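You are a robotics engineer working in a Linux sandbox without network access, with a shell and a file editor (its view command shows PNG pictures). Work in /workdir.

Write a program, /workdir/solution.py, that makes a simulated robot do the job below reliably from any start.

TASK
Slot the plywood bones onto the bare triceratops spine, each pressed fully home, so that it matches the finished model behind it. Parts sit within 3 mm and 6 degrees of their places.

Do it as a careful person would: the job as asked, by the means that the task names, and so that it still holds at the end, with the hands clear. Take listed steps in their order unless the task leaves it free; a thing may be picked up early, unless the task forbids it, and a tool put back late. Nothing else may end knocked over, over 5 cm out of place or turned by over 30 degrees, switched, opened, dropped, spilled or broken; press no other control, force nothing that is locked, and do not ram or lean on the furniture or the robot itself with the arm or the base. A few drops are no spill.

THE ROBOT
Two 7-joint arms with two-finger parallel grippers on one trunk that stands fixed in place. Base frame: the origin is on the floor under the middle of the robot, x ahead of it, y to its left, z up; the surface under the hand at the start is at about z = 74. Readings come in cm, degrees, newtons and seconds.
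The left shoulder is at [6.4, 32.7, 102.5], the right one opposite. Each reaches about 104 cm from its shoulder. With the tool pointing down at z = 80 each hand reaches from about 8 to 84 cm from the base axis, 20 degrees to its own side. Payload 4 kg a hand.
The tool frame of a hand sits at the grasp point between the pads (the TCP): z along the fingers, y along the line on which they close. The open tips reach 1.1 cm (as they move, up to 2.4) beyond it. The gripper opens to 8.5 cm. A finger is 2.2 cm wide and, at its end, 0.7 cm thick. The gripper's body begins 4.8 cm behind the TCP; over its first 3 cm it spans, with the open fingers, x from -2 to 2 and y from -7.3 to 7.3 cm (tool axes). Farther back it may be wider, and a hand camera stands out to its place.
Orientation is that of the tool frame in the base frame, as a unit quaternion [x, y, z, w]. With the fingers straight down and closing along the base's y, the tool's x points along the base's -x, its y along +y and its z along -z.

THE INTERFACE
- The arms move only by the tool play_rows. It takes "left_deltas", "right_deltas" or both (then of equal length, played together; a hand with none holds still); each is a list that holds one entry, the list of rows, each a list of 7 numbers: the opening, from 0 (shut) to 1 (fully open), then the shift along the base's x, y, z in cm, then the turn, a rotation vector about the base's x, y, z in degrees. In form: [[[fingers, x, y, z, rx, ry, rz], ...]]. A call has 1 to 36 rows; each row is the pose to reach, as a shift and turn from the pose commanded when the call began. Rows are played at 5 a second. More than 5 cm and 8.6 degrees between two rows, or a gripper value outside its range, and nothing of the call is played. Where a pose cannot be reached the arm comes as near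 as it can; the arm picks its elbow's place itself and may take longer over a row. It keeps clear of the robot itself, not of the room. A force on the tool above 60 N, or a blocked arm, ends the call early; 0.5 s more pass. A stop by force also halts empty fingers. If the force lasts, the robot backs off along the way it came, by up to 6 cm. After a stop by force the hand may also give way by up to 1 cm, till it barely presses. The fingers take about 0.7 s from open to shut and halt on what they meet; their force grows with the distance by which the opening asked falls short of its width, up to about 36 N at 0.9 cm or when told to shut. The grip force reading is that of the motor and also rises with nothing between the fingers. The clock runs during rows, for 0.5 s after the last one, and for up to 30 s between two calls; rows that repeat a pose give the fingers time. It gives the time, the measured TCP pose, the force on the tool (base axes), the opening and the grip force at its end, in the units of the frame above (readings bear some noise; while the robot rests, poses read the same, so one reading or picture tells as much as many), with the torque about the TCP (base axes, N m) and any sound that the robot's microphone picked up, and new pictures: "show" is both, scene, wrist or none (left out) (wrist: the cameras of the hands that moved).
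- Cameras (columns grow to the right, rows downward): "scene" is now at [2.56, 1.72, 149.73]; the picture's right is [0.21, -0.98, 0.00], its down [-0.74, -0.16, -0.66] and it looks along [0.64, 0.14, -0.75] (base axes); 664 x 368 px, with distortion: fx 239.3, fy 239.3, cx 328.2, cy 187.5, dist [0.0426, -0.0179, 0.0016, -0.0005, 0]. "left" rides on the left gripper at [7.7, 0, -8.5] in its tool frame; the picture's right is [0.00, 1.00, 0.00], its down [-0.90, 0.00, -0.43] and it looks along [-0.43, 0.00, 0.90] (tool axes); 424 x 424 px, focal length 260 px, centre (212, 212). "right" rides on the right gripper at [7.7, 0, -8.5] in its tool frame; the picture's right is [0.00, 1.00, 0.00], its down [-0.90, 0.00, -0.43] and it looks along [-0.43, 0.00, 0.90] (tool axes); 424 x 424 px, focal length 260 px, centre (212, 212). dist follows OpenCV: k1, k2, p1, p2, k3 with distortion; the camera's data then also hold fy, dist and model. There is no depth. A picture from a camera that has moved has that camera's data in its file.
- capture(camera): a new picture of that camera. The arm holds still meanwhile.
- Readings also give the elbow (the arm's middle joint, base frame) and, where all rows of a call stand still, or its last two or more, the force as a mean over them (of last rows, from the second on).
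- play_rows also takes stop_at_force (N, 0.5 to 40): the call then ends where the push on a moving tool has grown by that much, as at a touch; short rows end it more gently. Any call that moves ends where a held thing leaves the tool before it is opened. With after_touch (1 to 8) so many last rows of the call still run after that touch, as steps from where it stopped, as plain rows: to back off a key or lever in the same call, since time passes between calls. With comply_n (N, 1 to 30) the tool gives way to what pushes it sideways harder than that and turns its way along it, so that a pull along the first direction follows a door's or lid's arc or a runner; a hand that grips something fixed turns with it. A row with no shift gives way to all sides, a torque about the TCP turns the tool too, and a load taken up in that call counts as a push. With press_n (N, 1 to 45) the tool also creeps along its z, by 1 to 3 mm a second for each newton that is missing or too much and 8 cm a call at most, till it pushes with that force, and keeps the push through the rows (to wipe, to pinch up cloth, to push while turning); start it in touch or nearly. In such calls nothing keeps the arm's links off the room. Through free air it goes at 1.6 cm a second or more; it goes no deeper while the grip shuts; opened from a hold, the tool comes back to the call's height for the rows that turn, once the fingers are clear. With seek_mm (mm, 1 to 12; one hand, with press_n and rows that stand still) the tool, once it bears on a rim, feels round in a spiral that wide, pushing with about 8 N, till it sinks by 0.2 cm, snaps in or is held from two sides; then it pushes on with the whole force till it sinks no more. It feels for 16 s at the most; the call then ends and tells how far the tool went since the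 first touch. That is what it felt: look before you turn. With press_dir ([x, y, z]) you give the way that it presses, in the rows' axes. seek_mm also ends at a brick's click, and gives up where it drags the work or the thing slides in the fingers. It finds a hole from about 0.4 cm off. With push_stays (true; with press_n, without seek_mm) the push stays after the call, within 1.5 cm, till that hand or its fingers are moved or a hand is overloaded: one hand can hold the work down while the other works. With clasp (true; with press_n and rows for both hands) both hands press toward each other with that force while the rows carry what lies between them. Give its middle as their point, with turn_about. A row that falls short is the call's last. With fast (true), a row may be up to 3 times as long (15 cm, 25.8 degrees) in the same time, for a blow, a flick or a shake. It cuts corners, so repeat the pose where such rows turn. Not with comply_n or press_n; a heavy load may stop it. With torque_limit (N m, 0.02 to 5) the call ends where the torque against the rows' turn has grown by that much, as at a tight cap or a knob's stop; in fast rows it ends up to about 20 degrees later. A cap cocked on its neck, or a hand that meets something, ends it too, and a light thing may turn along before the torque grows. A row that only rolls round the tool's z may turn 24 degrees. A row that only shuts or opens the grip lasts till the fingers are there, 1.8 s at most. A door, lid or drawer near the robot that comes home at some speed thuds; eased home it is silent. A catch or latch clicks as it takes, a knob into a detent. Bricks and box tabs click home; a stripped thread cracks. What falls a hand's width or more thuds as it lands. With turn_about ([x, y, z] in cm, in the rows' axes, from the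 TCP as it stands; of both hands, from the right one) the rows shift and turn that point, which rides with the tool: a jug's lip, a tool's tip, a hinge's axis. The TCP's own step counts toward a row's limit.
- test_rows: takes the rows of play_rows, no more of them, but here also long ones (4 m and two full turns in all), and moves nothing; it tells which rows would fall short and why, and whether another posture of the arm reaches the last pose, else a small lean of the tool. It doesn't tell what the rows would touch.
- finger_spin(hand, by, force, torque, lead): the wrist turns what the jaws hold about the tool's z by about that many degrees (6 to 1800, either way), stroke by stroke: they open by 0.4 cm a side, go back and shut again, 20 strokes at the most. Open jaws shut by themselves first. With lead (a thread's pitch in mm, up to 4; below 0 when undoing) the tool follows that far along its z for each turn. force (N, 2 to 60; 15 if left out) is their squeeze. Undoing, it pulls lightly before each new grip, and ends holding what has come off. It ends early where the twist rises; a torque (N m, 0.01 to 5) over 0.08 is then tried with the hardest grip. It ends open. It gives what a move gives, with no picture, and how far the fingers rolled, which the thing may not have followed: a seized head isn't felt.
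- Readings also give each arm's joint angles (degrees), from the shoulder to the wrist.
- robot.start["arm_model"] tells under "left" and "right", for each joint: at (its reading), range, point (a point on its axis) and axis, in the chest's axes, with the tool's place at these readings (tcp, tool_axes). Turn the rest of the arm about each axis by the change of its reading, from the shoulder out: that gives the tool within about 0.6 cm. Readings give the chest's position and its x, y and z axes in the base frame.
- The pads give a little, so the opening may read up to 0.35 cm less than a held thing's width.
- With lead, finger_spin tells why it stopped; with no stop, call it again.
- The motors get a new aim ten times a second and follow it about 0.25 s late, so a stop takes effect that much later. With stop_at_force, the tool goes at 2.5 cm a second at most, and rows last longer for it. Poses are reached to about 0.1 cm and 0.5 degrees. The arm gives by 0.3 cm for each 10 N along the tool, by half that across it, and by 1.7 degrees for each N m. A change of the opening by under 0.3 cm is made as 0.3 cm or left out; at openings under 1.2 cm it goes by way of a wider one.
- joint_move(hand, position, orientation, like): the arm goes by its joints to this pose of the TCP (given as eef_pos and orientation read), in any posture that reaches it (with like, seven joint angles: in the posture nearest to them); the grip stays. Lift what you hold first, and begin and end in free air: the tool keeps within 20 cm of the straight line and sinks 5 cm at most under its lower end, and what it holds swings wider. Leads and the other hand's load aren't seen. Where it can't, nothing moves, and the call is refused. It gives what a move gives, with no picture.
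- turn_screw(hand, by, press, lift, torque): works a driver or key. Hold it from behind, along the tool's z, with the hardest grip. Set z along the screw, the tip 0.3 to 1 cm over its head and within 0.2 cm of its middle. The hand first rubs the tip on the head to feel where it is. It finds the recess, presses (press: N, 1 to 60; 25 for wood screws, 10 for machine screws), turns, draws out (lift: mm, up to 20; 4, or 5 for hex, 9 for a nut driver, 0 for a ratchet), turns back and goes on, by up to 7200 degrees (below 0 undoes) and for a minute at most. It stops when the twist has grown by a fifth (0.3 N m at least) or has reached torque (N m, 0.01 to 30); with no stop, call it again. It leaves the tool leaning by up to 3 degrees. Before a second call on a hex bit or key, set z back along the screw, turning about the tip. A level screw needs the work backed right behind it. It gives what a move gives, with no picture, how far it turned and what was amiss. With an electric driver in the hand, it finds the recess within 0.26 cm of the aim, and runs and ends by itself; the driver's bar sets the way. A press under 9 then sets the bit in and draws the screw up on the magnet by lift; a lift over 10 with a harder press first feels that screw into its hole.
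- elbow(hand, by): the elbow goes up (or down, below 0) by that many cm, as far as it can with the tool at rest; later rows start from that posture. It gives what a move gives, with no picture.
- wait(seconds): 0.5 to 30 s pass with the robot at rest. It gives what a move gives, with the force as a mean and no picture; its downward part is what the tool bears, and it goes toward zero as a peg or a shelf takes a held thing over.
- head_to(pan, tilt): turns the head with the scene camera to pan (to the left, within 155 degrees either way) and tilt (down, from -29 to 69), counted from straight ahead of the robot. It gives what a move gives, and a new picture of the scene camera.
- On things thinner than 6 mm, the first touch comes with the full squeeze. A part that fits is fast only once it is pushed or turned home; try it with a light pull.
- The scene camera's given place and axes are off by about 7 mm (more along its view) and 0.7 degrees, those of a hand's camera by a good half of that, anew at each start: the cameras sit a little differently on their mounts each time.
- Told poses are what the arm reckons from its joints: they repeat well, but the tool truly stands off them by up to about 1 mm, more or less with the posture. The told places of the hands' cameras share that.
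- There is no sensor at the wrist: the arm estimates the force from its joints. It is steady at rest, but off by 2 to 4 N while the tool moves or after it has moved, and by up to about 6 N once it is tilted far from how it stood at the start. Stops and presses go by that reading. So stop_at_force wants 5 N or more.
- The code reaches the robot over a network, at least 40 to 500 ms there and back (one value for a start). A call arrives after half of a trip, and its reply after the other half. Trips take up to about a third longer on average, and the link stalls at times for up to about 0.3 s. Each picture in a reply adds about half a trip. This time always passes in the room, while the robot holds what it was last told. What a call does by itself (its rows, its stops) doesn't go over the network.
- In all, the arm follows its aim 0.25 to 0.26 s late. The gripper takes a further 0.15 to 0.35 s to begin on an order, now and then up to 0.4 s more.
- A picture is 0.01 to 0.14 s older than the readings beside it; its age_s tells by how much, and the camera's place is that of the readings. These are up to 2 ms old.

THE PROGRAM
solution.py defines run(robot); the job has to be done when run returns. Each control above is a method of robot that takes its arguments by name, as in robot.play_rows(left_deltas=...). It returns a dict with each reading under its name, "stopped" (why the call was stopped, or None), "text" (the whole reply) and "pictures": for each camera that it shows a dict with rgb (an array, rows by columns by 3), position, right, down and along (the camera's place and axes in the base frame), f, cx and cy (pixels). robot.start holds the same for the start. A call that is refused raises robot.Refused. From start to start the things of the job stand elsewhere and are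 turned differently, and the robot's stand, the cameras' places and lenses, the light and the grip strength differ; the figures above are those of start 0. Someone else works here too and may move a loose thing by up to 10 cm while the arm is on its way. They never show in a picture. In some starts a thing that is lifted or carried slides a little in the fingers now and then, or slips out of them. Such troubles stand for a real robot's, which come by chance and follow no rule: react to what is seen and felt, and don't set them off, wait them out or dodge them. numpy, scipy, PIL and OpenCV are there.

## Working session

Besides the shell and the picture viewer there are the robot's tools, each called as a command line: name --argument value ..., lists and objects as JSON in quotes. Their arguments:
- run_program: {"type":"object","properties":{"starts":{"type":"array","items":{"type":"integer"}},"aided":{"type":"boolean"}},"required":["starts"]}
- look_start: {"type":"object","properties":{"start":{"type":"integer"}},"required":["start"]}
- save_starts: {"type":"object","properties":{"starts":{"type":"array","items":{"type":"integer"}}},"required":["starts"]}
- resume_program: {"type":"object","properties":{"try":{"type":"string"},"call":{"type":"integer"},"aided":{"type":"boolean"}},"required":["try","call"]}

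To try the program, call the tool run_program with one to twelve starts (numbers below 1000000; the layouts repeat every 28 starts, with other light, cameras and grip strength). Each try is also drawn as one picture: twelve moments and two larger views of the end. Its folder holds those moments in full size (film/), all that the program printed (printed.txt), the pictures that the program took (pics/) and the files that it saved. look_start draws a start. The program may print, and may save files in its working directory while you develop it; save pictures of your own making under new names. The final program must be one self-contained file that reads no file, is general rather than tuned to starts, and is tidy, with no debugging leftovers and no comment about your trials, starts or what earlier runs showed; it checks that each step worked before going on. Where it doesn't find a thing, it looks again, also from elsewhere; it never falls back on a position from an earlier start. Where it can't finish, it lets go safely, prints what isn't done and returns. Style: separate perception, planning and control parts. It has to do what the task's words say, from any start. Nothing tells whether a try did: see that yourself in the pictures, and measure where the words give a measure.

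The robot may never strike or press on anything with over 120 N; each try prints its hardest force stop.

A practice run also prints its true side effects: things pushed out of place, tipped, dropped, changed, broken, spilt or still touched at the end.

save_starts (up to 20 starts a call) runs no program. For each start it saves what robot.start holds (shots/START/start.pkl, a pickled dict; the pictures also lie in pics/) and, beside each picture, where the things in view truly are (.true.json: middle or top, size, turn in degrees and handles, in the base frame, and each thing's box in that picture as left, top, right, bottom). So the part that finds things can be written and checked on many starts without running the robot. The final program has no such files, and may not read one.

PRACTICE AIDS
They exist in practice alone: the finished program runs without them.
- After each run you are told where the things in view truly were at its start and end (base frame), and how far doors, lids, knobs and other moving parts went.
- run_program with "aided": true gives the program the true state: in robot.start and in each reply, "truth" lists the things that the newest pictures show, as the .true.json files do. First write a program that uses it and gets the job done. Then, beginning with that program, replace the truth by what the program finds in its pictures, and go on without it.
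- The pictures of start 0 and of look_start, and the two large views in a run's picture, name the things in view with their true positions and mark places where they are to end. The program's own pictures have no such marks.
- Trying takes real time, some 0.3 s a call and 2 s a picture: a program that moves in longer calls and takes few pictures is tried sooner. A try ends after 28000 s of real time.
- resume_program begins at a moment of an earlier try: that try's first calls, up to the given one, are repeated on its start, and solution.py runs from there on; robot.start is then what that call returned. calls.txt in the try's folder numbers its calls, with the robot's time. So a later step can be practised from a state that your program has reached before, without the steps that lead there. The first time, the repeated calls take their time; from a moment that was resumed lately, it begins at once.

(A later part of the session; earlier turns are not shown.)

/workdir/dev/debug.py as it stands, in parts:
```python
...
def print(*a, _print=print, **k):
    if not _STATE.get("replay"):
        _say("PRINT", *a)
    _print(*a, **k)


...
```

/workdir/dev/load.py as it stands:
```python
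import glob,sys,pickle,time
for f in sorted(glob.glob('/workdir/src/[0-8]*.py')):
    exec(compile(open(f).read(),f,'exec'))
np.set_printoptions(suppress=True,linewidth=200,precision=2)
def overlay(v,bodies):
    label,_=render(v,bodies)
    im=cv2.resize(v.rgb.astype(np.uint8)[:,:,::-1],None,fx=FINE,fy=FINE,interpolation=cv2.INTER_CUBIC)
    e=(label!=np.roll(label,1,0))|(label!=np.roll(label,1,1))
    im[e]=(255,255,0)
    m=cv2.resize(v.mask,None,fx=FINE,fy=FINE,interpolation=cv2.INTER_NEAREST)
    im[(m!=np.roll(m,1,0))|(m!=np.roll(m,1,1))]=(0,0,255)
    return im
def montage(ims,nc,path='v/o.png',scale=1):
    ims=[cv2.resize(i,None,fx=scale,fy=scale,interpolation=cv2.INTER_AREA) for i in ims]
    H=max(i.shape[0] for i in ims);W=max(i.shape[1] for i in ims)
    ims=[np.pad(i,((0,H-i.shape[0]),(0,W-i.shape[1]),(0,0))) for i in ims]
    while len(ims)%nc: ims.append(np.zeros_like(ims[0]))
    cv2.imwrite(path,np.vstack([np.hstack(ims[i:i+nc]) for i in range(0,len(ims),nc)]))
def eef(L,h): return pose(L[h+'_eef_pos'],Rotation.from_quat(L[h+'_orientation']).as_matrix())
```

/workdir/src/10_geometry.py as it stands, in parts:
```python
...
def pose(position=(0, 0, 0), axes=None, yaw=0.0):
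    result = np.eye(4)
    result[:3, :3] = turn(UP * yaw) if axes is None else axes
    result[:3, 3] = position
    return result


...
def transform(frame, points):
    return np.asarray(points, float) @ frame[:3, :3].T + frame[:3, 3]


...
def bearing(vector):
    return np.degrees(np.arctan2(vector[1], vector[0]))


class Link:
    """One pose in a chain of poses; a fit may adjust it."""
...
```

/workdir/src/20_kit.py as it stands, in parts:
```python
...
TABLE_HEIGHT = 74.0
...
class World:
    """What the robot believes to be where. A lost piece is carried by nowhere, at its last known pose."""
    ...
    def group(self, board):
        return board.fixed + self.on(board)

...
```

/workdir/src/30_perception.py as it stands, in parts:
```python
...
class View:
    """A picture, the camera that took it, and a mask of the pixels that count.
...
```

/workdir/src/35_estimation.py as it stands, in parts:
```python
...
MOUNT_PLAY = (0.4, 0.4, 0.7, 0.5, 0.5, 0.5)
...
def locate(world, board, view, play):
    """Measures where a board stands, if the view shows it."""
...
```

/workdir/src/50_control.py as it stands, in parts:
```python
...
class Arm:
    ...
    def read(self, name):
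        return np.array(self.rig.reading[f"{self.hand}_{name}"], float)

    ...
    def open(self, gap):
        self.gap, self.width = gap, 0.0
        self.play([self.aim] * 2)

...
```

```bash
cd /workdir && grep -n "origin" src/*.py; cat src/35_estimation.py
```

```text
src/20_kit.py:154:    origin is where it belongs. A holder is upset if its pieces are not seen to stand in their slots.
src/20_kit.py:159:        self.found, self.upset, self.origin, self.not_at = False, False, None, []
src/35_estimation.py:95:    if seen and (board.origin is None or separation(was, board.link.pose)[0] > 2):
src/35_estimation.py:96:        board.origin = board.link.pose
src/40_planning.py:372:        goal = shifted(board.origin @ pose(yaw=angle), MOST_SLIDE * turn(UP * direction)[:, 0])
src/40_planning.py:412:        return total + separation(board.origin, goal)[1] / 40
src/60_job.py:103:        board.not_at, may_be_upset = [], board in self.world.holders and board.origin is not None
src/60_job.py:179:            board.link.pose, origin = arm.tool @ inverse(handle), board.origin
src/60_job.py:182:            board.origin = origin


SURE, FAIR = 0.5, 0.38
STANDING = (2, 2, 0.06, 0.1, 0.1, 5)
MOUNT_PLAY = (0.4, 0.4, 0.7, 0.5, 0.5, 0.5)
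ARM_PLAY = (0.04, 0.04, 0.04, 0.07, 0.07, 0.07)
PAIR_PLAY = (0.12, 0.12, 0.12, 0.15, 0.15, 0.15)
GRIP_PLAY = (0.6, 0.08, 0.6, 0.5, 8, 0.5)
SEAT_PLAY = (0.05, 0.05, 0.05, 0.7, 0.7, 0.7)
LOOSE_PLAY = (1, 1, 1, 15, 15, 15)
# How a piece may have slid between the pads: along its x and z, and about its normal.
SLIDES = ((0, 0, 0), (0, -1, 0), (0, 0, 14), (0, 0, -14), (1.2, 0, 0), (-1.2, 0, 0))


def best_fit(scenes, freedom, guesses, rate):
    """Fits from one guess ({link: pose}) after another and keeps the best fit, if it is a fair one."""
    for view, _ in scenes:
        view.slack.pose = np.eye(4)
    before = {link: link.pose for link in freedom}
    best, kept = FAIR, before
    for guess in guesses:
        for link in freedom:
            link.pose = guess.get(link, before[link])
        rating = rate(fit(scenes, freedom, WIDE_STEPS))
        if rating > best:
            best, kept = rating, {link: link.pose for link in freedom}
        for link in freedom:
            link.pose = kept[link]
        if best > SURE:
            break
    return kept is not before


def board_support(found, group, view=None):
    """A board counts as seen only if both its wood and its plywood are."""
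    plywood = support(found, group[1:], view) if len(group) > 1 else 1
    return np.sqrt(support(found, group[:1], view) * plywood)


def table_outline(view):
    """The corners (x, y) of the table's top, from a picture of all of it."""
    xs, ys = np.arange(10.0, 135), np.arange(-95.0, 96)
    grid = np.stack(np.broadcast_arrays(xs[:, None], ys, TABLE_HEIGHT), -1)
    plain = (view.sample(view.likeness("grey"), grid) > 0) & (np.abs(view.sample(view.shade[..., 2], grid)) < 0.55)
    _, parts = cv2.connectedComponents(cv2.morphologyEx(plain.astype(np.uint8), cv2.MORPH_OPEN, np.ones((5, 5))))
    middle = parts[30:75, 60:130]
    rows, columns = np.nonzero(parts == np.bincount(middle[middle > 0], minlength=1).argmax())
    return cv2.convexHull(np.c_[xs[rows], ys[columns]].astype(np.float32))[:, 0]


def can_stand(world, board, place):
    """Whether a pose is on the table, clear of the other boards, and not yet ruled out."""
    if any(separation(place, old)[0] < 6 for old in board.not_at):
        return False
    core = transform(place, 0.8 * board.fixed[0].plate.cloud * (1, 1, 0) + UP)
    return board is world.model or (world.inside_table(place[:3, 3]) > 7 and all(
        other.fixed[0].distances(core).min() > 0 for other in world.boards if other.found))


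def survey(world, view, least):
    """Finds roughly where the boards stand, in a picture of the whole table. least is the lowest score that counts."""
    if world.table_top is None:
        world.table_top = table_outline(view)
    low, high = world.table_top.min(0), world.table_top.max(0)
    for board in [world.spine, *world.holders, world.model]:
        group = world.intact(board)
        if not board.found:
            area = ((high[0] - 40, low[1] + 9), high + (5, -9)) if board is world.model else (low + 7, (88, high[1] - 9))
            for score, place in search(view, colour_samples(group, board.link.pose), board.height, *area, 1.0, 25):
                if score > least and can_stand(world, board, place):
                    board.link.pose, board.found = place, True
                    break
        if board.found:
            view.hide([transform(body.pose, body.plate.points) for body in group], 1)


def board_guesses(world, board, view):
    """Where a board was, and then where the colours suggest that it is now."""
    was = board.link.pose
    samples = colour_samples(world.intact(board), was)
    yield {board.link: was}
    for _, place in search(view, samples, board.height, was[:2, 3] - 13, was[:2, 3] + 13, 0.5, 3):
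        yield {board.link: place @ pose(yaw=180 * (board.upset and separation(was, place)[1] > 90))}
        if board not in world.holders:
            yield {board.link: place @ pose((2 * BASE_OFFSET, 0, 0), yaw=180)}


def locate(world, board, view, play):
    """Measures where a board stands, if the view shows it."""
    group = world.intact(board)
    board.level()
    was = board.link.pose
    seen = best_fit([(view, group)], {board.link: STANDING, view.slack: play}, board_guesses(world, board, view),
                    lambda found: board_support(found, group))
    if seen and (board.origin is None or separation(was, board.link.pose)[0] > 2):
        board.origin = board.link.pose
    return seen


def calibrate(world, mount, sightings):
    """Measures a camera's mount from (view, board) pairs in which the boards stood still."""
    scenes = [(view, world.group(board)) for view, board in sightings]
    freedom = {mount: MOUNT_PLAY, **{board.link: STANDING for _, board in sightings},
               **{view.slack: ARM_PLAY for view, _ in sightings}}
    return best_fit(scenes, freedom, [{}], lambda found: min(board_support(found, group, view) for view, group in scenes))


def rib_evidence(world, view):
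    """For each order of the ribs, how well the finished model in this view bears it out."""
    evidence = {}
    for ribs in itertools.permutations(RIBS):
        world.dress_model(ribs)
        found = match(view, world.model.fixed, 2)
        evidence[ribs] = sum((edges.agreement() - 0.4).sum() for edges in found)
    return evidence


def gauge(world, piece, own, other):
    """Measures the spine and a piece held over it, with the holding hand's camera and the other's."""
    spine, mounted = world.group(world.spine), world.on(world.spine)
    world.spine.level()
    for bone in mounted:
        bone.link.pose = bone.seat
    freedom = {world.spine.link: STANDING, piece.link: GRIP_PLAY, other.slack: PAIR_PLAY,
               **{bone.link: SEAT_PLAY for bone in mounted}}
    guesses = [{piece.link: piece.link.pose @ pose((x, 0, z), turn((0, angle, 0)))} for x, z, angle in SLIDES]
    return best_fit([(view, spine + [piece]) for view in (own, other)], freedom, guesses,
                    lambda found: min(board_support(found, spine), 1.2 * support(found, [piece])))


def gauge_held(world, piece, views, by_faces):
    """Measures how a piece lies in a hand. The first view is that hand's own."""
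    freedom = {piece.link: GRIP_PLAY if by_faces else LOOSE_PLAY, **{view.slack: PAIR_PLAY for view in views[1:]}}
    guesses = [{piece.link: piece.link.pose @ pose((x, 0, z), turn((0, angle, 0)))} for x, z, angle in SLIDES]
    return best_fit([(view.around(piece.middle, 8), world.bodies()) for view in views], freedom, guesses,
                    lambda found: support(found, [piece]))


def gauge_seated(world, piece, view):
    """Measures how a released piece sits on the spine."""
    spine = world.group(world.spine)
    freedom = {world.spine.link: STANDING, piece.link: (0.1, 0.1, 0.6, 1, 4, 1), view.slack: PAIR_PLAY}
    guesses = [{piece.link: shifted(piece.link.pose, UP * height)} for height in (0, 1.2)]
    return best_fit([(view, spine)], freedom, guesses,
                    lambda found: min(board_support(found, spine), 1.2 * support(found, [piece])))
```

```bash
cd /workdir && ls runs/015_start111/pics | head -40; cat dev/debug.py; cat dev/replay.py
```

```text
000_left.json
000_left.png
000_right.json
000_right.png
000_scene.json
000_scene.png
006_scene.json
006_scene.png
008_left.json
008_left.png
011_left.json
011_left.png
013_left.json
013_left.png
016_left.json
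016_left.png
019_right.json
019_right.png
022_right.json
022_right.png
024_right.json
024_right.png
027_right.json
027_right.png
033_right.json
033_right.png
039_left.json
039_left.png
048_left.json
048_left.png
050_left.json
050_left.png
060_left.json
060_left.png
061_right.json
061_right.png
063_left.json
063_left.png
064_right.json
064_right.png


# ---------------------------------------------------------------- development logging
import pickle as _pickle, time as _time, traceback as _tb
np.set_printoptions(suppress=True, linewidth=220, precision=2)
_LOG = []
_STATE = {"depth": 0, "truth": {}, "n": 0, "job": None}


def _say(*a):
    line = "  " * _STATE["depth"] + " ".join(str(x) for x in a)
    if _STATE.get("replay"):
        print(line, flush=True)
    else:
        with open("trace.txt", "a") as f:
            f.write(line + "\n")


def _name(x):
    for k in ("hand", "kind", "name"):
        if isinstance(getattr(x, k, None), str):
            return getattr(x, k)
    if isinstance(x, np.ndarray) and x.shape == (4, 4):
        return str(x[:3, 3].round(1))
    return x if isinstance(x, (str, int, float, bool, type(None))) else ""


def _wrap(owner, name, after=None):
    get = owner.__getitem__ if isinstance(owner, dict) else lambda n: getattr(owner, n)
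    try:
        f = get(name)
    except (KeyError, AttributeError):
        return

    def g(*a, **k):
        _say(">", name, *[_name(x) for x in a])
        _STATE["depth"] += 1
        t = _time.process_time()
        try:
            r = f(*a, **k)
            if after:
                after(r, *a)
            if isinstance(r, (bool, np.bool_)) or _time.process_time() - t > 3:
                _say("=", _name(r), f"cpu {_time.process_time() - t:.1f}")
            return r
        except Trouble as e:
            _say("TROUBLE", e)
            raise
        except Exception:
            _say("CRASH", _tb.format_exc()[-900:])
            raise
        finally:
            _STATE["depth"] -= 1
    if isinstance(owner, dict):
        owner[name] = g
    else:
        setattr(owner, name, g)


_call = Rig.call


def _logged_call(self, name, **k):
    try:
        r = _call(self, name, **k)
    except Trouble as e:
        _LOG.append((name, k, "refused " + str(e)))
        _say("REFUSED", name, e)
        raise
    _LOG.append((name, k, r))
    _STATE["n"] += 1
    for t in r.get("truth") or []:
        _STATE["truth"].setdefault(t["name"], []).append(t)
    _STATE["now"] = r.get("truth") or _STATE.get("now")
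    heard = [l for l in r["text"].split("\n") if "heard" in l]
    if name in ("play_rows", "joint_move", "wait", "elbow"):
        hands = [h for h in HANDS if h + "_deltas" in k or k.get("hand") == h]
        for h in hands:
            n = len(k.get(h + "_deltas", [[]])[0])
            _say(f"#{_STATE['n']} t{r['t']:.0f} {h[0]} {n}r" + name * (n == 0), np.array(r[h + "_eef_pos"]), "F", np.array(r[h + "_contact_force"]), "gap", r[h + "_finger_gap"],
                 np.round(r[h + "_joint angles"]).astype(int).tolist(), "STOP " + str(r["stopped"]) if r["stopped"] else "", *heard)
    else:
        _say(f"#{_STATE['n']} {name}", k if name != "test_rows" else r["text"], *heard)
    return r


Rig.call = _logged_call
_best_fit = best_fit


def best_fit(scenes, freedom, guesses, rate):
    ratings = []

    def rated(found):
        ratings.append(rate(found))
        return ratings[-1]
    r = _best_fit(scenes, freedom, guesses, rated)
    _say("fit", np.round(ratings, 2), "slack", *[deviation(np.eye(4), v.slack.pose) for v, _ in scenes if v.slack in freedom])
    _STATE["scenes"] = scenes
    if _STATE.get("hook"):
        _STATE["hook"](scenes, ratings)
    return r


def _board(b):
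    p = b.link.pose
    c = transform(p, (-0.575, 0, 0)) if b.name in ("spine", "finished model") else p[:3, 3]
    true = [t for t in _STATE.get("now") or [] if t["name"].endswith(b.name)]
    extra = ("ERR", c[:2] - true[0]["centre"][:2], round(wrapped(bearing(p[:, 0]) - true[0]["yaw"]), 1)) if true else ()
    _say(b.name, c, round(bearing(p[:, 0]), 1), *extra)


def _after_gauge(r, world, piece, own, other):
    _board(world.spine)
    job = _STATE["job"]
    _say("grip", deviation(_STATE["grip"], piece.link.pose), "mounted", *[deviation(b.seat, b.link.pose)[3:].round(1) for b in world.on(world.spine)[:2]])
    _say("piece off seat", deviation(job.home(piece) @ piece.link.pose @ pose(slot_end(piece.kind)), piece.pose @ pose(slot_end(piece.kind))))


def _after_pick(r, job, step):
    piece = step.piece
    if piece.carrier in job.arms:
        grasp = inverse(piece.link.pose)
        _STATE["grip"] = piece.link.pose.copy()
        _say("holds", piece.kind, piece.carrier.hand, "tilt", round(np.degrees(np.arccos(-grasp[2, 2]))), "tool in piece", grasp[:3, 3], "pad", round(pad_area(piece.plate, grasp), 1))


def _true(piece):
    true = [t for t in _STATE.get("now") or [] if t["name"].endswith(piece.kind)]
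    if not true:
        return "no truth"
    t = min(true, key=lambda t: np.linalg.norm(piece.middle - t["centre"]))
    return f"ERR {piece.middle - t['centre']} tilt {np.degrees(np.arccos(piece.pose[2, 2])):.0f}/{t.get('tilt')}"


def _grasp(g):
    return f"{'face' if g.width == PLY else 'edge'} w{g.width:.1f} wk{g.weakness:.1f} at {g.tool[:3, 3]} fwd {g.tool[:3, 2]}"


def _after_held(r, world, piece, views, by_faces):
    _say("in hand", deviation(_STATE["grip"], piece.link.pose), _true(piece))
    _STATE["grip"] = piece.link.pose.copy()


_G = globals()
_view_init, _locate_stray, _plan_pickup, _CASES = View.__init__, locate_stray, plan_pickup, []


def _keeping_init(self, picture, mount):
    _view_init(self, picture, mount)
    self._picture, self._truth = picture, _STATE.get("now")


def _case(what, w, piece, **more):
    true = {}
    _CASES.append(dict(what=what, n=_STATE["n"], boards={b.name: b.link.pose.copy() for b in w.boards}, table=w.table_top, index=w.pieces.index(piece),
                       pieces=[(p.kind, getattr(p.carrier, "name", None) or p.carrier.hand, p.link.pose.copy(), p.seat) for p in w.pieces], **more))
    _pickle.dump(_CASES, open(_STATE.get("folder", ".") + "/cases.pkl", "wb"))


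def locate_stray(world, piece, clues, lost_at, usual):
    r = _locate_stray(world, piece, clues, lost_at, usual)
    _case("stray", world, piece, lost_at=lost_at, usual=usual, rating=r,
          views=[dict(picture=c.view._picture, mount=c.view.chain[1].pose, mask=c.view.mask, truth=c.view._truth) for c in clues])
    return r


def plan_pickup(world, arms, piece, seat, failed):
    _case("pickup", world, piece, seat=seat, failed=list(failed))
    return _plan_pickup(world, arms, piece, seat, failed)


View.__init__ = _keeping_init
_wrap(_G, "locate", lambda r, w, b, *a: _board(b))
_wrap(_G, "survey", lambda r, w, *v: [_board(b) for b in w.boards])
_wrap(_G, "calibrate", lambda r, w, m, s: (_say("mount", deviation(np.eye(4), m.pose)), [_board(b) for b in {b for _, b in s}]))
_wrap(_G, "rib_evidence", lambda r, *a: _say({"".join(x[0] for x in k): round(v) for k, v in r.items()}))
_wrap(_G, "gauge", _after_gauge)
_wrap(_G, "gauge_seated", lambda r, w, p, v: _say("seated", deviation(p.seat, p.link.pose)))
_wrap(Job, "take", _after_pick)
_wrap(Job, "pick_up", _after_pick)
_wrap(Job, "hand_over", lambda r, job, piece, *a: _STATE.update(grip=piece.link.pose.copy()))
_wrap(_G, "gauge_held", _after_held)
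_wrap(_G, "locate_stray", lambda r, w, p, *a: _say(f"stray {r:.2f}", p.middle, "normal", p.pose[:3, 1], _true(p)))
_wrap(_G, "plan_pickup", lambda r, *a: r and _say(r.arm.hand, f"cost {r.cost:.1f}", _grasp(r.grasp), "dir", r.tool[:3, 2], "in", r.entry, "out", r.leave))
_relay_plan = Relay.plan


def _logged_plan(self, arm, held, *a, **k):
    r = _relay_plan(self, arm, held, *a, **k)
    if not a:
        _say(f"relay {r[0]:.1f}", r[1] and _grasp(r[1]), *[(r[2] @ g.tool)[:3, 2] for g in (held, r[1]) if r[1]])
    return r


Relay.plan = _logged_plan
for _n in [n for n in vars(Job) if not n.startswith("_") and n not in ("take", "pick_up", "hand_over", "measure", "run", "partner", "home", "look", "travel",
                                                                    "park", "can_seat", "carrier_of", "look_at", "persist", "press")]:
    _wrap(Job, _n)
_wrap(Arm, "press")
for _n in ("plan_drag", "plan_push"):
    _wrap(_G, _n, lambda r, *a: _say(*((r.arm.hand, f"cost {r.cost:.1f}", "tip", transform(r.tool, UP * 2.44), "dir", r.tool[:3, 2], "in", r.entry, "by", r.leave) if r else ["none"])))
_wrap(_G, "plan_slide", lambda r, *a: r and _say(r[0].name, r[1][:3, 3] - r[0].link.pose[:3, 3], deviation(r[0].link.pose, r[1])[5], r[2].hand, r[3][:3, 3]))


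def print(*a, _print=print, **k):
    if not _STATE.get("replay"):
        _say("PRINT", *a)
    _print(*a, **k)


def run(robot):
    job = _STATE["job"] = Job(robot)
    _STATE["now"] = robot.start.get("truth")
    try:
        job.run()
    except Exception:
        _say(_tb.format_exc()); print(_tb.format_exc()[-300:])
    finally:
        print("done", sum(s.done for s in job.steps), "CPU", round(_time.process_time()), "calls", _STATE["n"], "t", job.rig.reading["t"])
        if not _STATE.get("replay"):
            _pickle.dump((robot.start, _LOG), open("log.pkl", "wb"))
"""python3 dev/replay.py RUN [pictures-from-call [to-call]]: runs the present source on a recorded try."""
import sys,pickle,glob,os
exec(open('/workdir/dev/load.py').read())
exec(compile(open('/workdir/dev/debug.py').read(),'debug','exec'))
for f in os.environ.get('ADD','').split(): exec(compile(open(f).read(),f,'exec'))
class Done(BaseException): pass
class Fake:
    class Refused(Exception): pass
        s.start,s.log=pickle.load(open(path+'/log.pkl','rb')); s.i=0
    def __getattr__(s,name):
        def f(**k):
            if s.i>=len(s.log) or s.i>=STOP: raise Done()
            n,kk,r=s.log[s.i]; s.i+=1
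            if n!=name or set(k)!=set(kk): print('DIVERGED at',s.i,n,name,set(k),set(kk)); raise Done()
            if isinstance(r,str): raise s.Refused(r)
            return r
        return f
path=glob.glob(f'/workdir/runs/{sys.argv[1]}*')[0]
FROM=int(sys.argv[2]) if len(sys.argv)>2 else 10**9; STOP=int(sys.argv[3]) if len(sys.argv)>3 else 10**9
IMS=[]
def hook(scenes,ratings):
    if _STATE['n']>=FROM:
        for v,b in scenes:
            im=overlay(v,b); cv2.putText(im,f"#{_STATE['n']} {max(ratings):.2f}",(10,50),0,1.6,(0,0,255),3); IMS.append(im)
_STATE['hook']=hook; _STATE['replay']=True; _STATE['folder']='/workdir/cases/'+path.split('/')[-1]; os.makedirs(_STATE['folder'],exist_ok=True)
if __name__=='__main__':
    try: run(Fake(path))
    except Done: pass
    if IMS: montage(IMS[:12],2 if len(IMS)<5 else 3,scale=.7 if len(IMS)<5 else .5)
```

```bash
cd /workdir && cat dev/load.py; cat runs/015_start111/pics/033_right.json; cat src/20_kit.py | sed -n 120,260p
```

```text
import glob,sys,pickle,time
for f in sorted(glob.glob('/workdir/src/[0-8]*.py')):
    exec(compile(open(f).read(),f,'exec'))
np.set_printoptions(suppress=True,linewidth=200,precision=2)
def overlay(v,bodies):
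    label,_=render(v,bodies)
    im=cv2.resize(v.rgb.astype(np.uint8)[:,:,::-1],None,fx=FINE,fy=FINE,interpolation=cv2.INTER_CUBIC)
    e=(label!=np.roll(label,1,0))|(label!=np.roll(label,1,1))
    im[e]=(255,255,0)
    m=cv2.resize(v.mask,None,fx=FINE,fy=FINE,interpolation=cv2.INTER_NEAREST)
    im[(m!=np.roll(m,1,0))|(m!=np.roll(m,1,1))]=(0,0,255)
    return im
def montage(ims,nc,path='v/o.png',scale=1):
    ims=[cv2.resize(i,None,fx=scale,fy=scale,interpolation=cv2.INTER_AREA) for i in ims]
    H=max(i.shape[0] for i in ims);W=max(i.shape[1] for i in ims)
    ims=[np.pad(i,((0,H-i.shape[0]),(0,W-i.shape[1]),(0,0))) for i in ims]
    while len(ims)%nc: ims.append(np.zeros_like(ims[0]))
    cv2.imwrite(path,np.vstack([np.hstack(ims[i:i+nc]) for i in range(0,len(ims),nc)]))
def eef(L,h): return pose(L[h+'_eef_pos'],Rotation.from_quat(L[h+'_orientation']).as_matrix())
{"position": [69.66, 8.97, 103.02], "right": [0.1865, 0.9659, 0.1795], "down": [0.3308, -0.2338, 0.9143], "along": [0.9251, -0.1111, -0.3631], "f": 260.5, "cx": 212.0, "cy": 212.0, "age_s": 0.023}        return composed(self.chain)

    @property
    def middle(self):
        return transform(self.pose, self.plate.middle)

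    def distances(self, points):
        """How far points lie outside the box around the plate."""
        local = transform(inverse(self.pose), points)
        return np.maximum(self.plate.low - local, local - self.plate.high).max(-1)


class Piece(Body):
    """A bone or leg. Its last link is its pose in whatever carries it."""

    def __init__(self, kind, carrier, frame):
        super().__init__(SHAPES[kind], [])
        self.kind, self.link, self.carrier, self.seat = kind, Link(), None, None
        self.first_place = Body(self.plate, [carrier.link, Link(frame)])
        self.put(carrier, frame)

    def put(self, carrier, frame):
        self.carrier, self.link.pose = carrier, np.array(frame)
        self.chain = [carrier.link, self.link]

    def pass_to(self, carrier):
        """Leaves the piece where it is, with another carrier and no plan for its seat."""
        self.put(carrier, inverse(carrier.link.pose) @ self.pose)
        self.seat = None


class Board:
    """A holder, a stand or the table, with what is fixed to it.

    origin is where it belongs. A holder is upset if its pieces are not seen to stand in their slots.
    """

    def __init__(self, name, height=TABLE_HEIGHT):
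        self.name, self.height, self.link = name, height, Link()
        self.found, self.upset, self.origin, self.not_at = False, False, None, []
        self.fixed = [Body(plate, [self.link, Link(pose(at))]) for plate, at in BOARDS.get(name, [])]

    def level(self):
        now = self.link.pose
        self.link.pose = pose((now[0, 3], now[1, 3], self.height), yaw=bearing(now[:, 0]))


class World:
    """What the robot believes to be where. A lost piece is carried by nowhere, at its last known pose."""

    def __init__(self):
        self.table, self.nowhere, self.table_top = Board("table"), Board("nowhere"), None
        self.table.found = True
        self.holders = [Board(name) for name in STOCK]
        self.spine = Board("spine")
        self.model = Board("finished model", TABLE_HEIGHT + PLINTH_HEIGHT)
        self.boards = [*self.holders, self.spine, self.model]
        self.plinth = Body(block(29, 37, PLINTH_HEIGHT, "grey"),
                           [self.model.link, Link(pose((BASE_OFFSET, 0, -PLINTH_HEIGHT), yaw=115))])
        self.pieces = [Piece(kind, holder, pose((x, y, HOLDER_FLOOR)))
                       for holder in self.holders for kind, x, y in STOCK[holder.name]]
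        self.dress_model(RIBS)

    def dress_model(self, ribs):
        self.model.fixed[len(STAND):] = [Piece(kind, self.model, seat) for kind, seat in seats(ribs)]

    def inside_table(self, points):
        """How far points lie within the edges of the table."""
        sides = ConvexHull(self.table_top).equations
        return -(points[..., :2] @ sides[:, :2].T + sides[:, 2]).max(-1)

    def ground(self):
        """The solid blocks on the table."""
        return [self.plinth] + [board.fixed[0] for board in self.boards]

    def above_ground(self, points):
        """How far points lie outside the table and the blocks on it."""
        return np.min([points[..., 2] - TABLE_HEIGHT] + [body.distances(points) for body in self.ground()], 0)

    def on(self, carrier):
        return [piece for piece in self.pieces if piece.carrier is carrier]

    def group(self, board):
        return board.fixed + self.on(board)

    def intact(self, board):
        """What can be counted on to be seen of a board."""
        return board.fixed if board.upset else self.group(board)

    def bodies(self):
        fixed = [body for board in self.boards if board.found for body in board.fixed]
        return [self.plinth] * self.model.found + fixed + [piece for piece in self.pieces if piece.carrier.found]
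```

```bash
cd /workdir && cat src/50_control.py; cat src/00_head.py
```

```text
# ======================================================================================
# Control: moving an arm, gripping and pressing
# ======================================================================================

MOST_ROWS = 36
TOUCH = 8
MOST_PUSH = 50
MOST_TWIST = 45


class Rig:
    """The robot, its latest readings, and whether a snap has been heard since that was last cleared."""

    def __init__(self, robot):
        self.robot, self.reading, self.snapped = robot, dict(robot.start), False

    def call(self, name, **arguments):
        try:
            reply = getattr(self.robot, name)(**arguments)
        except self.robot.Refused as refusal:
            raise Trouble(f"{name} was refused: {refusal}") from refusal
        self.reading.update(reply)
        self.snapped = self.snapped or "snap" in reply["text"]
        return reply


class Arm:
    """One arm. aim is the pose that it was last told, link is where its tool is, and width is that of what it holds."""

    def __init__(self, rig, hand):
        self.rig, self.hand, self.found = rig, hand, True
        self.model = ArmModel(rig.robot.start, hand)
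        self.bias, self.gap, self.width = np.zeros(3), FULL_GAP, 0.0
        self.aim = self.tool
        self.link, self.mount = Link(self.aim), Link()
        self.calibrated = False

    def read(self, name):
        return np.array(self.rig.reading[f"{self.hand}_{name}"], float)

    @property
    def tool(self):
        return pose(self.read("eef_pos") + self.bias, Rotation.from_quat(self.read("orientation")).as_matrix())

    @property
    def shape(self):
        return hand_shape(self.width or self.gap)

    @property
    def holding(self):
        return self.gap == 0 and self.read("finger_gap") > PLY / 2 and self.read("grasp_force") > 10

    @property
    def twisted(self):
        """Whether the first and third joints have wound up against each other."""
        return abs(self.read("joint angles")[2]) > MOST_TWIST

    def check_hold(self):
        if self.width and not self.holding:
            self.aim = self.tool
            raise Trouble(f"the piece slipped out of the {self.hand} hand")
        if self.width:
            self.width = float(self.read("finger_gap"))

    def picture(self):
        """A picture from the hand's camera, whose told place also gives the tool's pose more finely."""
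        picture = self.rig.call("capture", camera=self.hand)["pictures"][self.hand]
        self.check_hold()
        self.link.pose = camera_pose(picture) @ inverse(CAMERA)
        self.bias += 0.4 * (self.link.pose[:3, 3] - self.tool[:3, 3])
        step = 0.35 * deviation(self.aim, self.link.pose)
        self.aim = self.aim @ pose(step[:3], turn(step[3:]))
        return picture

    def play(self, poses, **options):
        """Plays the poses as rows. Tells whether all of them ran."""
        while poses:
            turns = [turn_vector(tool[:3, :3] @ self.aim[:3, :3].T) for tool in poses[:MOST_ROWS]]
            turns = list(itertools.takewhile(lambda vector: np.linalg.norm(vector) < 150, turns))
            rows = [np.r_[self.gap / FULL_GAP, tool[:3, 3] - self.aim[:3, 3], vector].tolist()
                    for tool, vector in zip(poses, turns)]
            reply = self.rig.call("play_rows", **{f"{self.hand}_deltas": [rows]}, **options)
            self.link.pose = self.tool
            self.aim, poses = self.tool if reply["stopped"] else poses[len(rows) - 1], poses[len(rows):]
            self.check_hold()
            if reply["stopped"]:
                return False
        return True

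    def follow(self, legs, stride=4.0, **options):
        """Follows paths one after another, pausing at the corners. Tells whether it arrived."""
        poses = []
        for leg in legs:
            poses += thinned(poses[-1] if poses else self.aim, leg, stride) + leg[-1:]
        self.play(poses + poses[-1:], **options)
        if poses and np.any(np.array(separation(self.tool, poses[-1])) > (0.4, 2.0)):
            self.aim = self.tool
            return False
        return True

    def line(self, *goals):
        """Straight paths through these poses."""
        return [line_path(self.model, start, goal, np.zeros(3)) for start, goal in zip((self.aim, *goals), goals)]

    def feel(self, legs, force=TOUCH):
        """Follows paths slowly, stopping at a touch. Tells whether it arrived."""
        return self.follow(legs, 0.8, stop_at_force=force)

    def open(self, gap):
        self.gap, self.width = gap, 0.0
        self.play([self.aim] * 2)

    def grasp(self, width=PLY):
        """Shuts the fingers. Tells whether they hold something of about that width."""
        self.open(0)
        if self.holding and -0.25 * width - 0.1 < self.read("finger_gap") - width < 0.1 * width + 0.2:
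            self.width = float(self.read("finger_gap"))
        return self.width > 0

    def unwind(self):
        """Goes by the joints to the parking pose and posture. Tells whether it could."""
        park = self.model.park
        try:
            self.rig.call("joint_move", hand=self.hand, position=park[:3, 3].tolist(), like=list(PARK_POSTURE),
                          orientation=Rotation.from_matrix(park[:3, :3]).as_quat().tolist())
        except Trouble:
            return False
        self.aim = self.link.pose = self.tool
        self.check_hold()
        return True

    def raise_elbow(self):
        """Brings the elbow back up if it has swung aside."""
        sunk = self.model.elbow(self.aim)[2] - self.read("elbow")[2]
        if sunk > 6:
            self.rig.call("elbow", hand=self.hand, by=float(sunk - 1))
            self.link.pose = self.tool
            self.check_hold()

    def press(self, home):
        """Goes down to a pose and pushes harder and harder there, giving way sideways, until something snaps.

        Tells whether it got near that pose.
        """
        idle = self.read("contact_force")
        self.follow(self.line(shifted(home, UP * (self.aim[2, 3] - home[2, 3])), home), 0.3, stop_at_force=TOUCH)
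        if self.tool[2, 3] > home[2, 3] + 0.5:
            return False
        for _ in range(10):
            force = self.read("contact_force") - idle
            step = np.r_[np.clip(0.03 * force[:2], -0.2, 0.2), -0.5]
            if (self.rig.snapped or force[2] > MOST_PUSH - 3 or self.tool[2, 3] < home[2, 3] - 0.5
                    or not self.play([shifted(self.aim, step * share) for share in (0.5, 1)])):
                break
        self.relax()
        return True

    def relax(self):
        """Takes the push off without moving what is held."""
        self.play(self.line(self.tool)[0])
"""Slots the plywood bones of a triceratops kit onto its spine, as the finished model shows them.

Lengths are in cm, angles in degrees and forces in newtons. Poses are 4 x 4 matrices.
"""
import copy
import functools
import itertools
import operator

import cv2
import numpy as np
from scipy.ndimage import gaussian_filter, map_coordinates
from scipy.spatial import ConvexHull, cKDTree
from scipy.spatial.transform import Rotation

HANDS = ("left", "right")
UP = np.array([0.0, 0.0, 1.0])
by_first = operator.itemgetter(0)


class Trouble(Exception):
    """Something did not work; it may on another attempt."""


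class Stuck(Trouble):
    """Something did not work, and another attempt would not help for now."""
```

```bash
cd /workdir && cat > dev/y1.py <<'EOF'
import sys, json, glob
exec(open('/workdir/dev/load.py').read())
from PIL import Image
run=sys.argv[1]; x,y,yaw=map(float,sys.argv[2:5]); names=sys.argv[5:]
ims=[]
for n in names:
    p=json.load(open(f'{run}/pics/{n}.json')); p['rgb']=np.array(Image.open(f'{run}/pics/{n}.png').convert('RGB'))
    w=World(); w.spine.link.pose=pose((x,y,TABLE_HEIGHT),yaw=yaw)@pose((0.575,0,0)); w.spine.found=True
    v=View(p,Link())
    ok=locate(w,w.spine,v,MOUNT_PLAY)
    P=w.spine.link.pose
    print(n,ok,transform(P,(-0.575,0,0)),bearing(P[:,0]))
    im=overlay(v,w.group(w.spine)); cv2.putText(im,n,(10,50),0,1.6,(0,0,255),3); ims.append(im)
montage(ims,3,scale=.5)
EOF
export OMP_NUM_THREADS=1 OPENBLAS_NUM_THREADS=1; python3 dev/y1.py runs/015_start111 68.5 3.4 35 013_left 016_left 022_right 024_right 033_right 039_left 2>&1 | tail -12
```

```text
013_left True [68.35  3.2  74.  ] 34.77570865839359
016_left True [68.38  3.46 74.  ] 35.00535061868239
022_right True [68.14  3.54 74.  ] 35.29847114299884
024_right True [68.2   3.15 74.  ] 35.04654408356109
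033_right False [68.5  3.4 74. ] 35.0
039_left True [68.61  3.5  74.  ] 34.906920481850456
```

View /workdir/v/o.png

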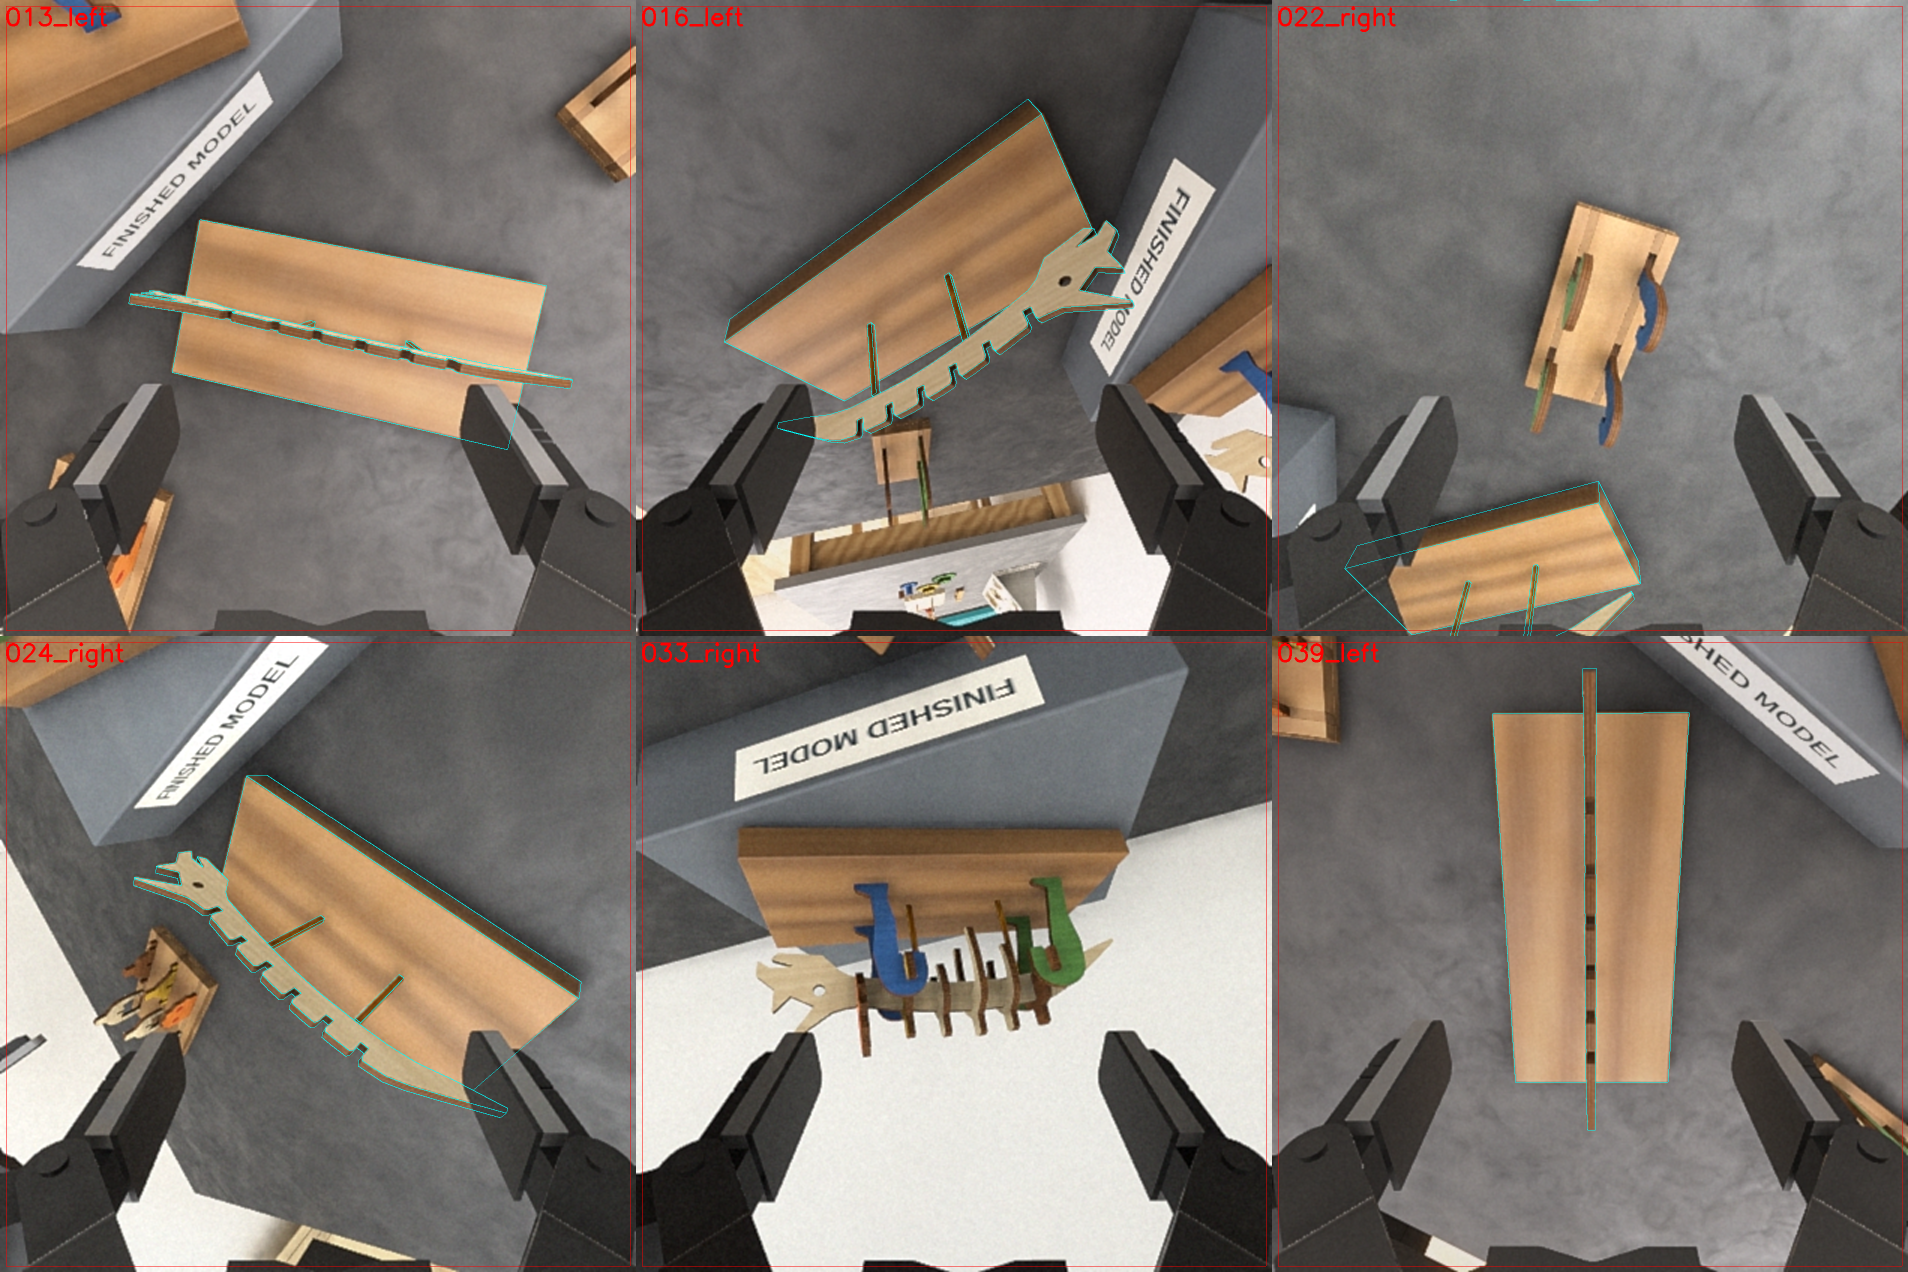

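```bash
cd /workdir && export OMP_NUM_THREADS=1 OPENBLAS_NUM_THREADS=1; cp v/o.png v/o1.png; ls runs/015_start111/pics | grep png | sed -n 12,30p | tr '\n' ' '; python3 - <<'EOF'
import json
for n in ['033_right','039_left','048_left','050_left','060_left','061_right']:
    p=json.load(open(f'/workdir/runs/015_start111/pics/{n}.json')); print(n,p['position'],p['along'])
EOF
```

```text
027_right.png 033_right.png 039_left.png 048_left.png 050_left.png 060_left.png 061_right.png 063_left.png 064_right.png 073_right.png 076_left.png 084_left.png 085_right.png 088_left.png 089_right.png 099_right.png 101_right.png 111_right.png 112_left.png 033_right [69.66, 8.97, 103.02] [0.9251, -0.1111, -0.3631]
039_left [73.66, 6.84, 108.42] [-0.2222, -0.1474, -0.9638]
048_left [73.58, 7.02, 108.43] [-0.2183, -0.1534, -0.9637]
050_left [78.56, 30.17, 102.37] [-0.2073, 0.38, -0.9015]
060_left [64.93, -11.97, 106.04] [-0.2588, 0.3387, -0.9046]
061_right [47.0, -29.09, 103.74] [0.4282, 0.7447, -0.5119]
```

```bash
cd /workdir && export OMP_NUM_THREADS=1 OPENBLAS_NUM_THREADS=1; python3 dev/y1.py runs/015_start111 65.5 -2 37 048_left 060_left 061_right 063_left 084_left 085_right 2>&1 | tail -12
```

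```text
048_left True [65.62 -1.93 74.  ] 36.976757337935815
060_left True [65.32 -2.22 74.  ] 36.89403887104492
061_right True [65.36 -1.87 74.  ] 37.2530034520865
063_left True [65.38 -2.19 74.  ] 36.941907452470105
084_left True [65.4  -2.21 74.  ] 36.93142042227492
085_right True [65.37 -1.93 74.  ] 37.27394558917186
```

View /workdir/runs/015_start109/film.png

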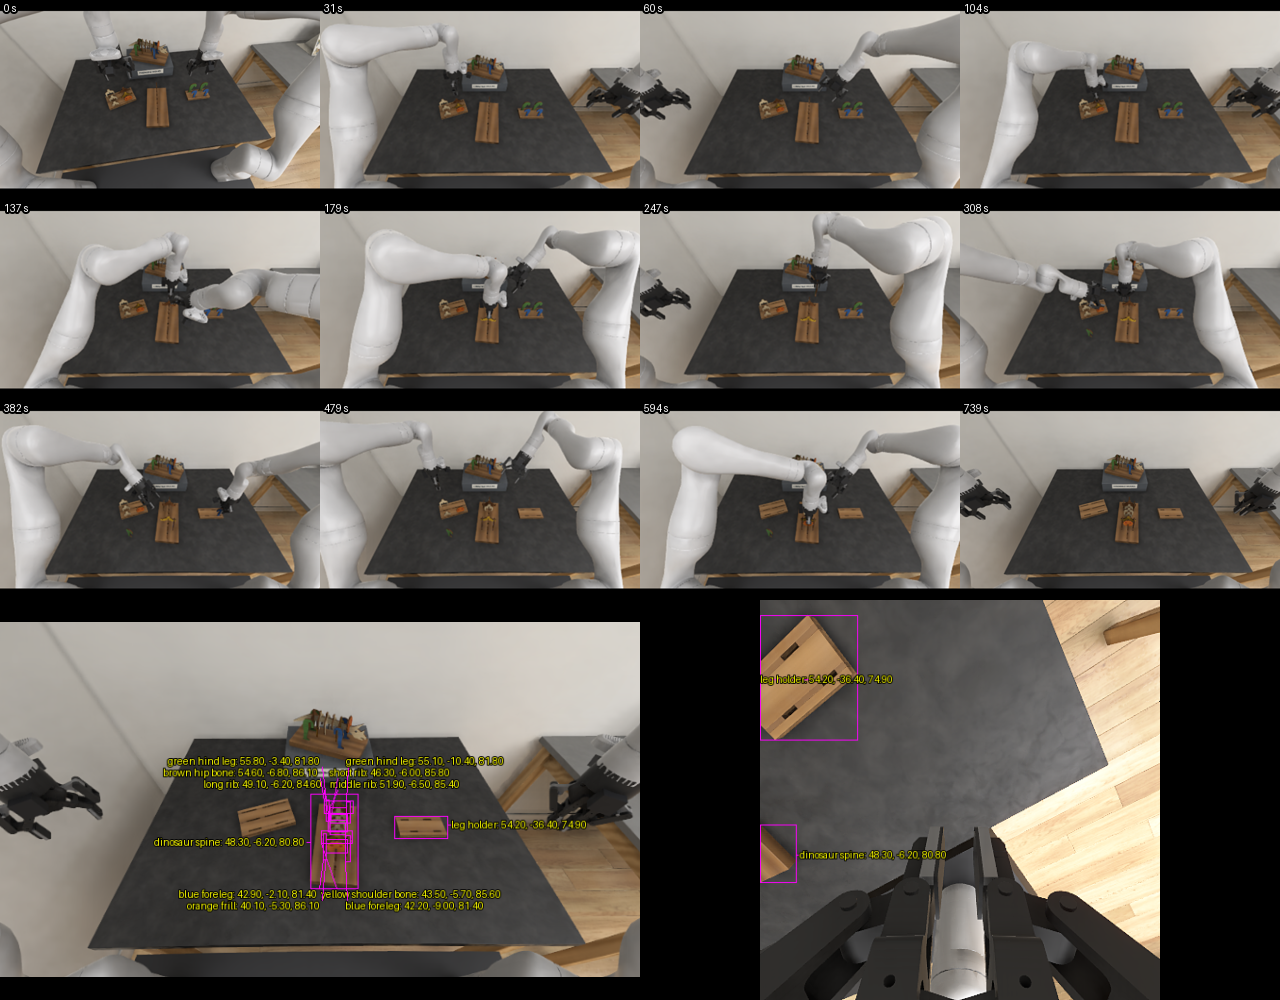

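```bash
cd /workdir && sed -n 125,215p runs/015_start109/calls.txt | tr '\n' ';' | sed 's/play_rows/p/g; s/capture/C/g'; echo; sed -n 28,37p runs/015_start111/calls.txt
```

```text
125 346.5 s C;126 354.4 s p;127 354.5 s C;128 354.8 s C;129 360.8 s p;130 361.9 s p;131 362.9 s p;132 364.4 s p;133 366.8 s p;134 366.9 s C;135 372.9 s p;136 373.1 s C;137 375.3 s p;138 381.5 s p;139 383.2 s p;140 384.9 s p;141 389.0 s p;142 394.2 s p;143 397.7 s p;144 397.8 s C;145 398.1 s C;146 407.4 s p;147 407.5 s C;148 407.7 s C;149 413.7 s p;150 414.8 s p;151 415.9 s p;152 417.5 s p;153 419.0 s p;154 421.4 s p;155 421.6 s C;156 427.5 s p;157 429.2 s p;158 429.3 s C;159 431.8 s p;160 438.0 s p;161 439.5 s p;162 441.1 s p;163 445.0 s p;164 449.7 s p;165 452.9 s p;166 453.1 s C;167 453.3 s C;168 459.4 s p;169 459.6 s C;170 459.8 s C;171 465.6 s p;172 466.6 s p;173 467.7 s p;174 469.1 s p;175 470.6 s p;176 472.5 s p;177 472.6 s C;178 476.3 s p;179 476.5 s C;180 478.7 s p;181 484.9 s p;182 486.6 s p;183 488.2 s p;184 493.1 s p;185 494.4 s p;186 494.6 s C;187 494.9 s C;188 501.8 s p;189 501.9 s C;190 502.2 s C;191 508.0 s p;192 509.0 s p;193 510.1 s p;194 511.7 s p;195 513.2 s p;196 515.0 s p;197 515.2 s C;198 518.9 s p;199 519.0 s C;200 521.2 s p;201 527.7 s p;202 529.4 s p;203 531.0 s p;204 535.5 s p;205 537.7 s p;206 537.9 s C;207 538.1 s C;208 544.4 s p;209 544.5 s C;210 544.8 s C;211 550.6 s p;212 551.7 s p;213 552.7 s p;214 554.2 s p;215 555.6 s p;
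28 109.8 s capture
29 112.1 s play_rows
30 118.2 s play_rows
31 119.6 s play_rows
32 121.2 s play_rows
33 123.3 s play_rows
34 126.4 s play_rows
35 126.5 s capture
36 131.3 s play_rows
37 131.4 s capture
```

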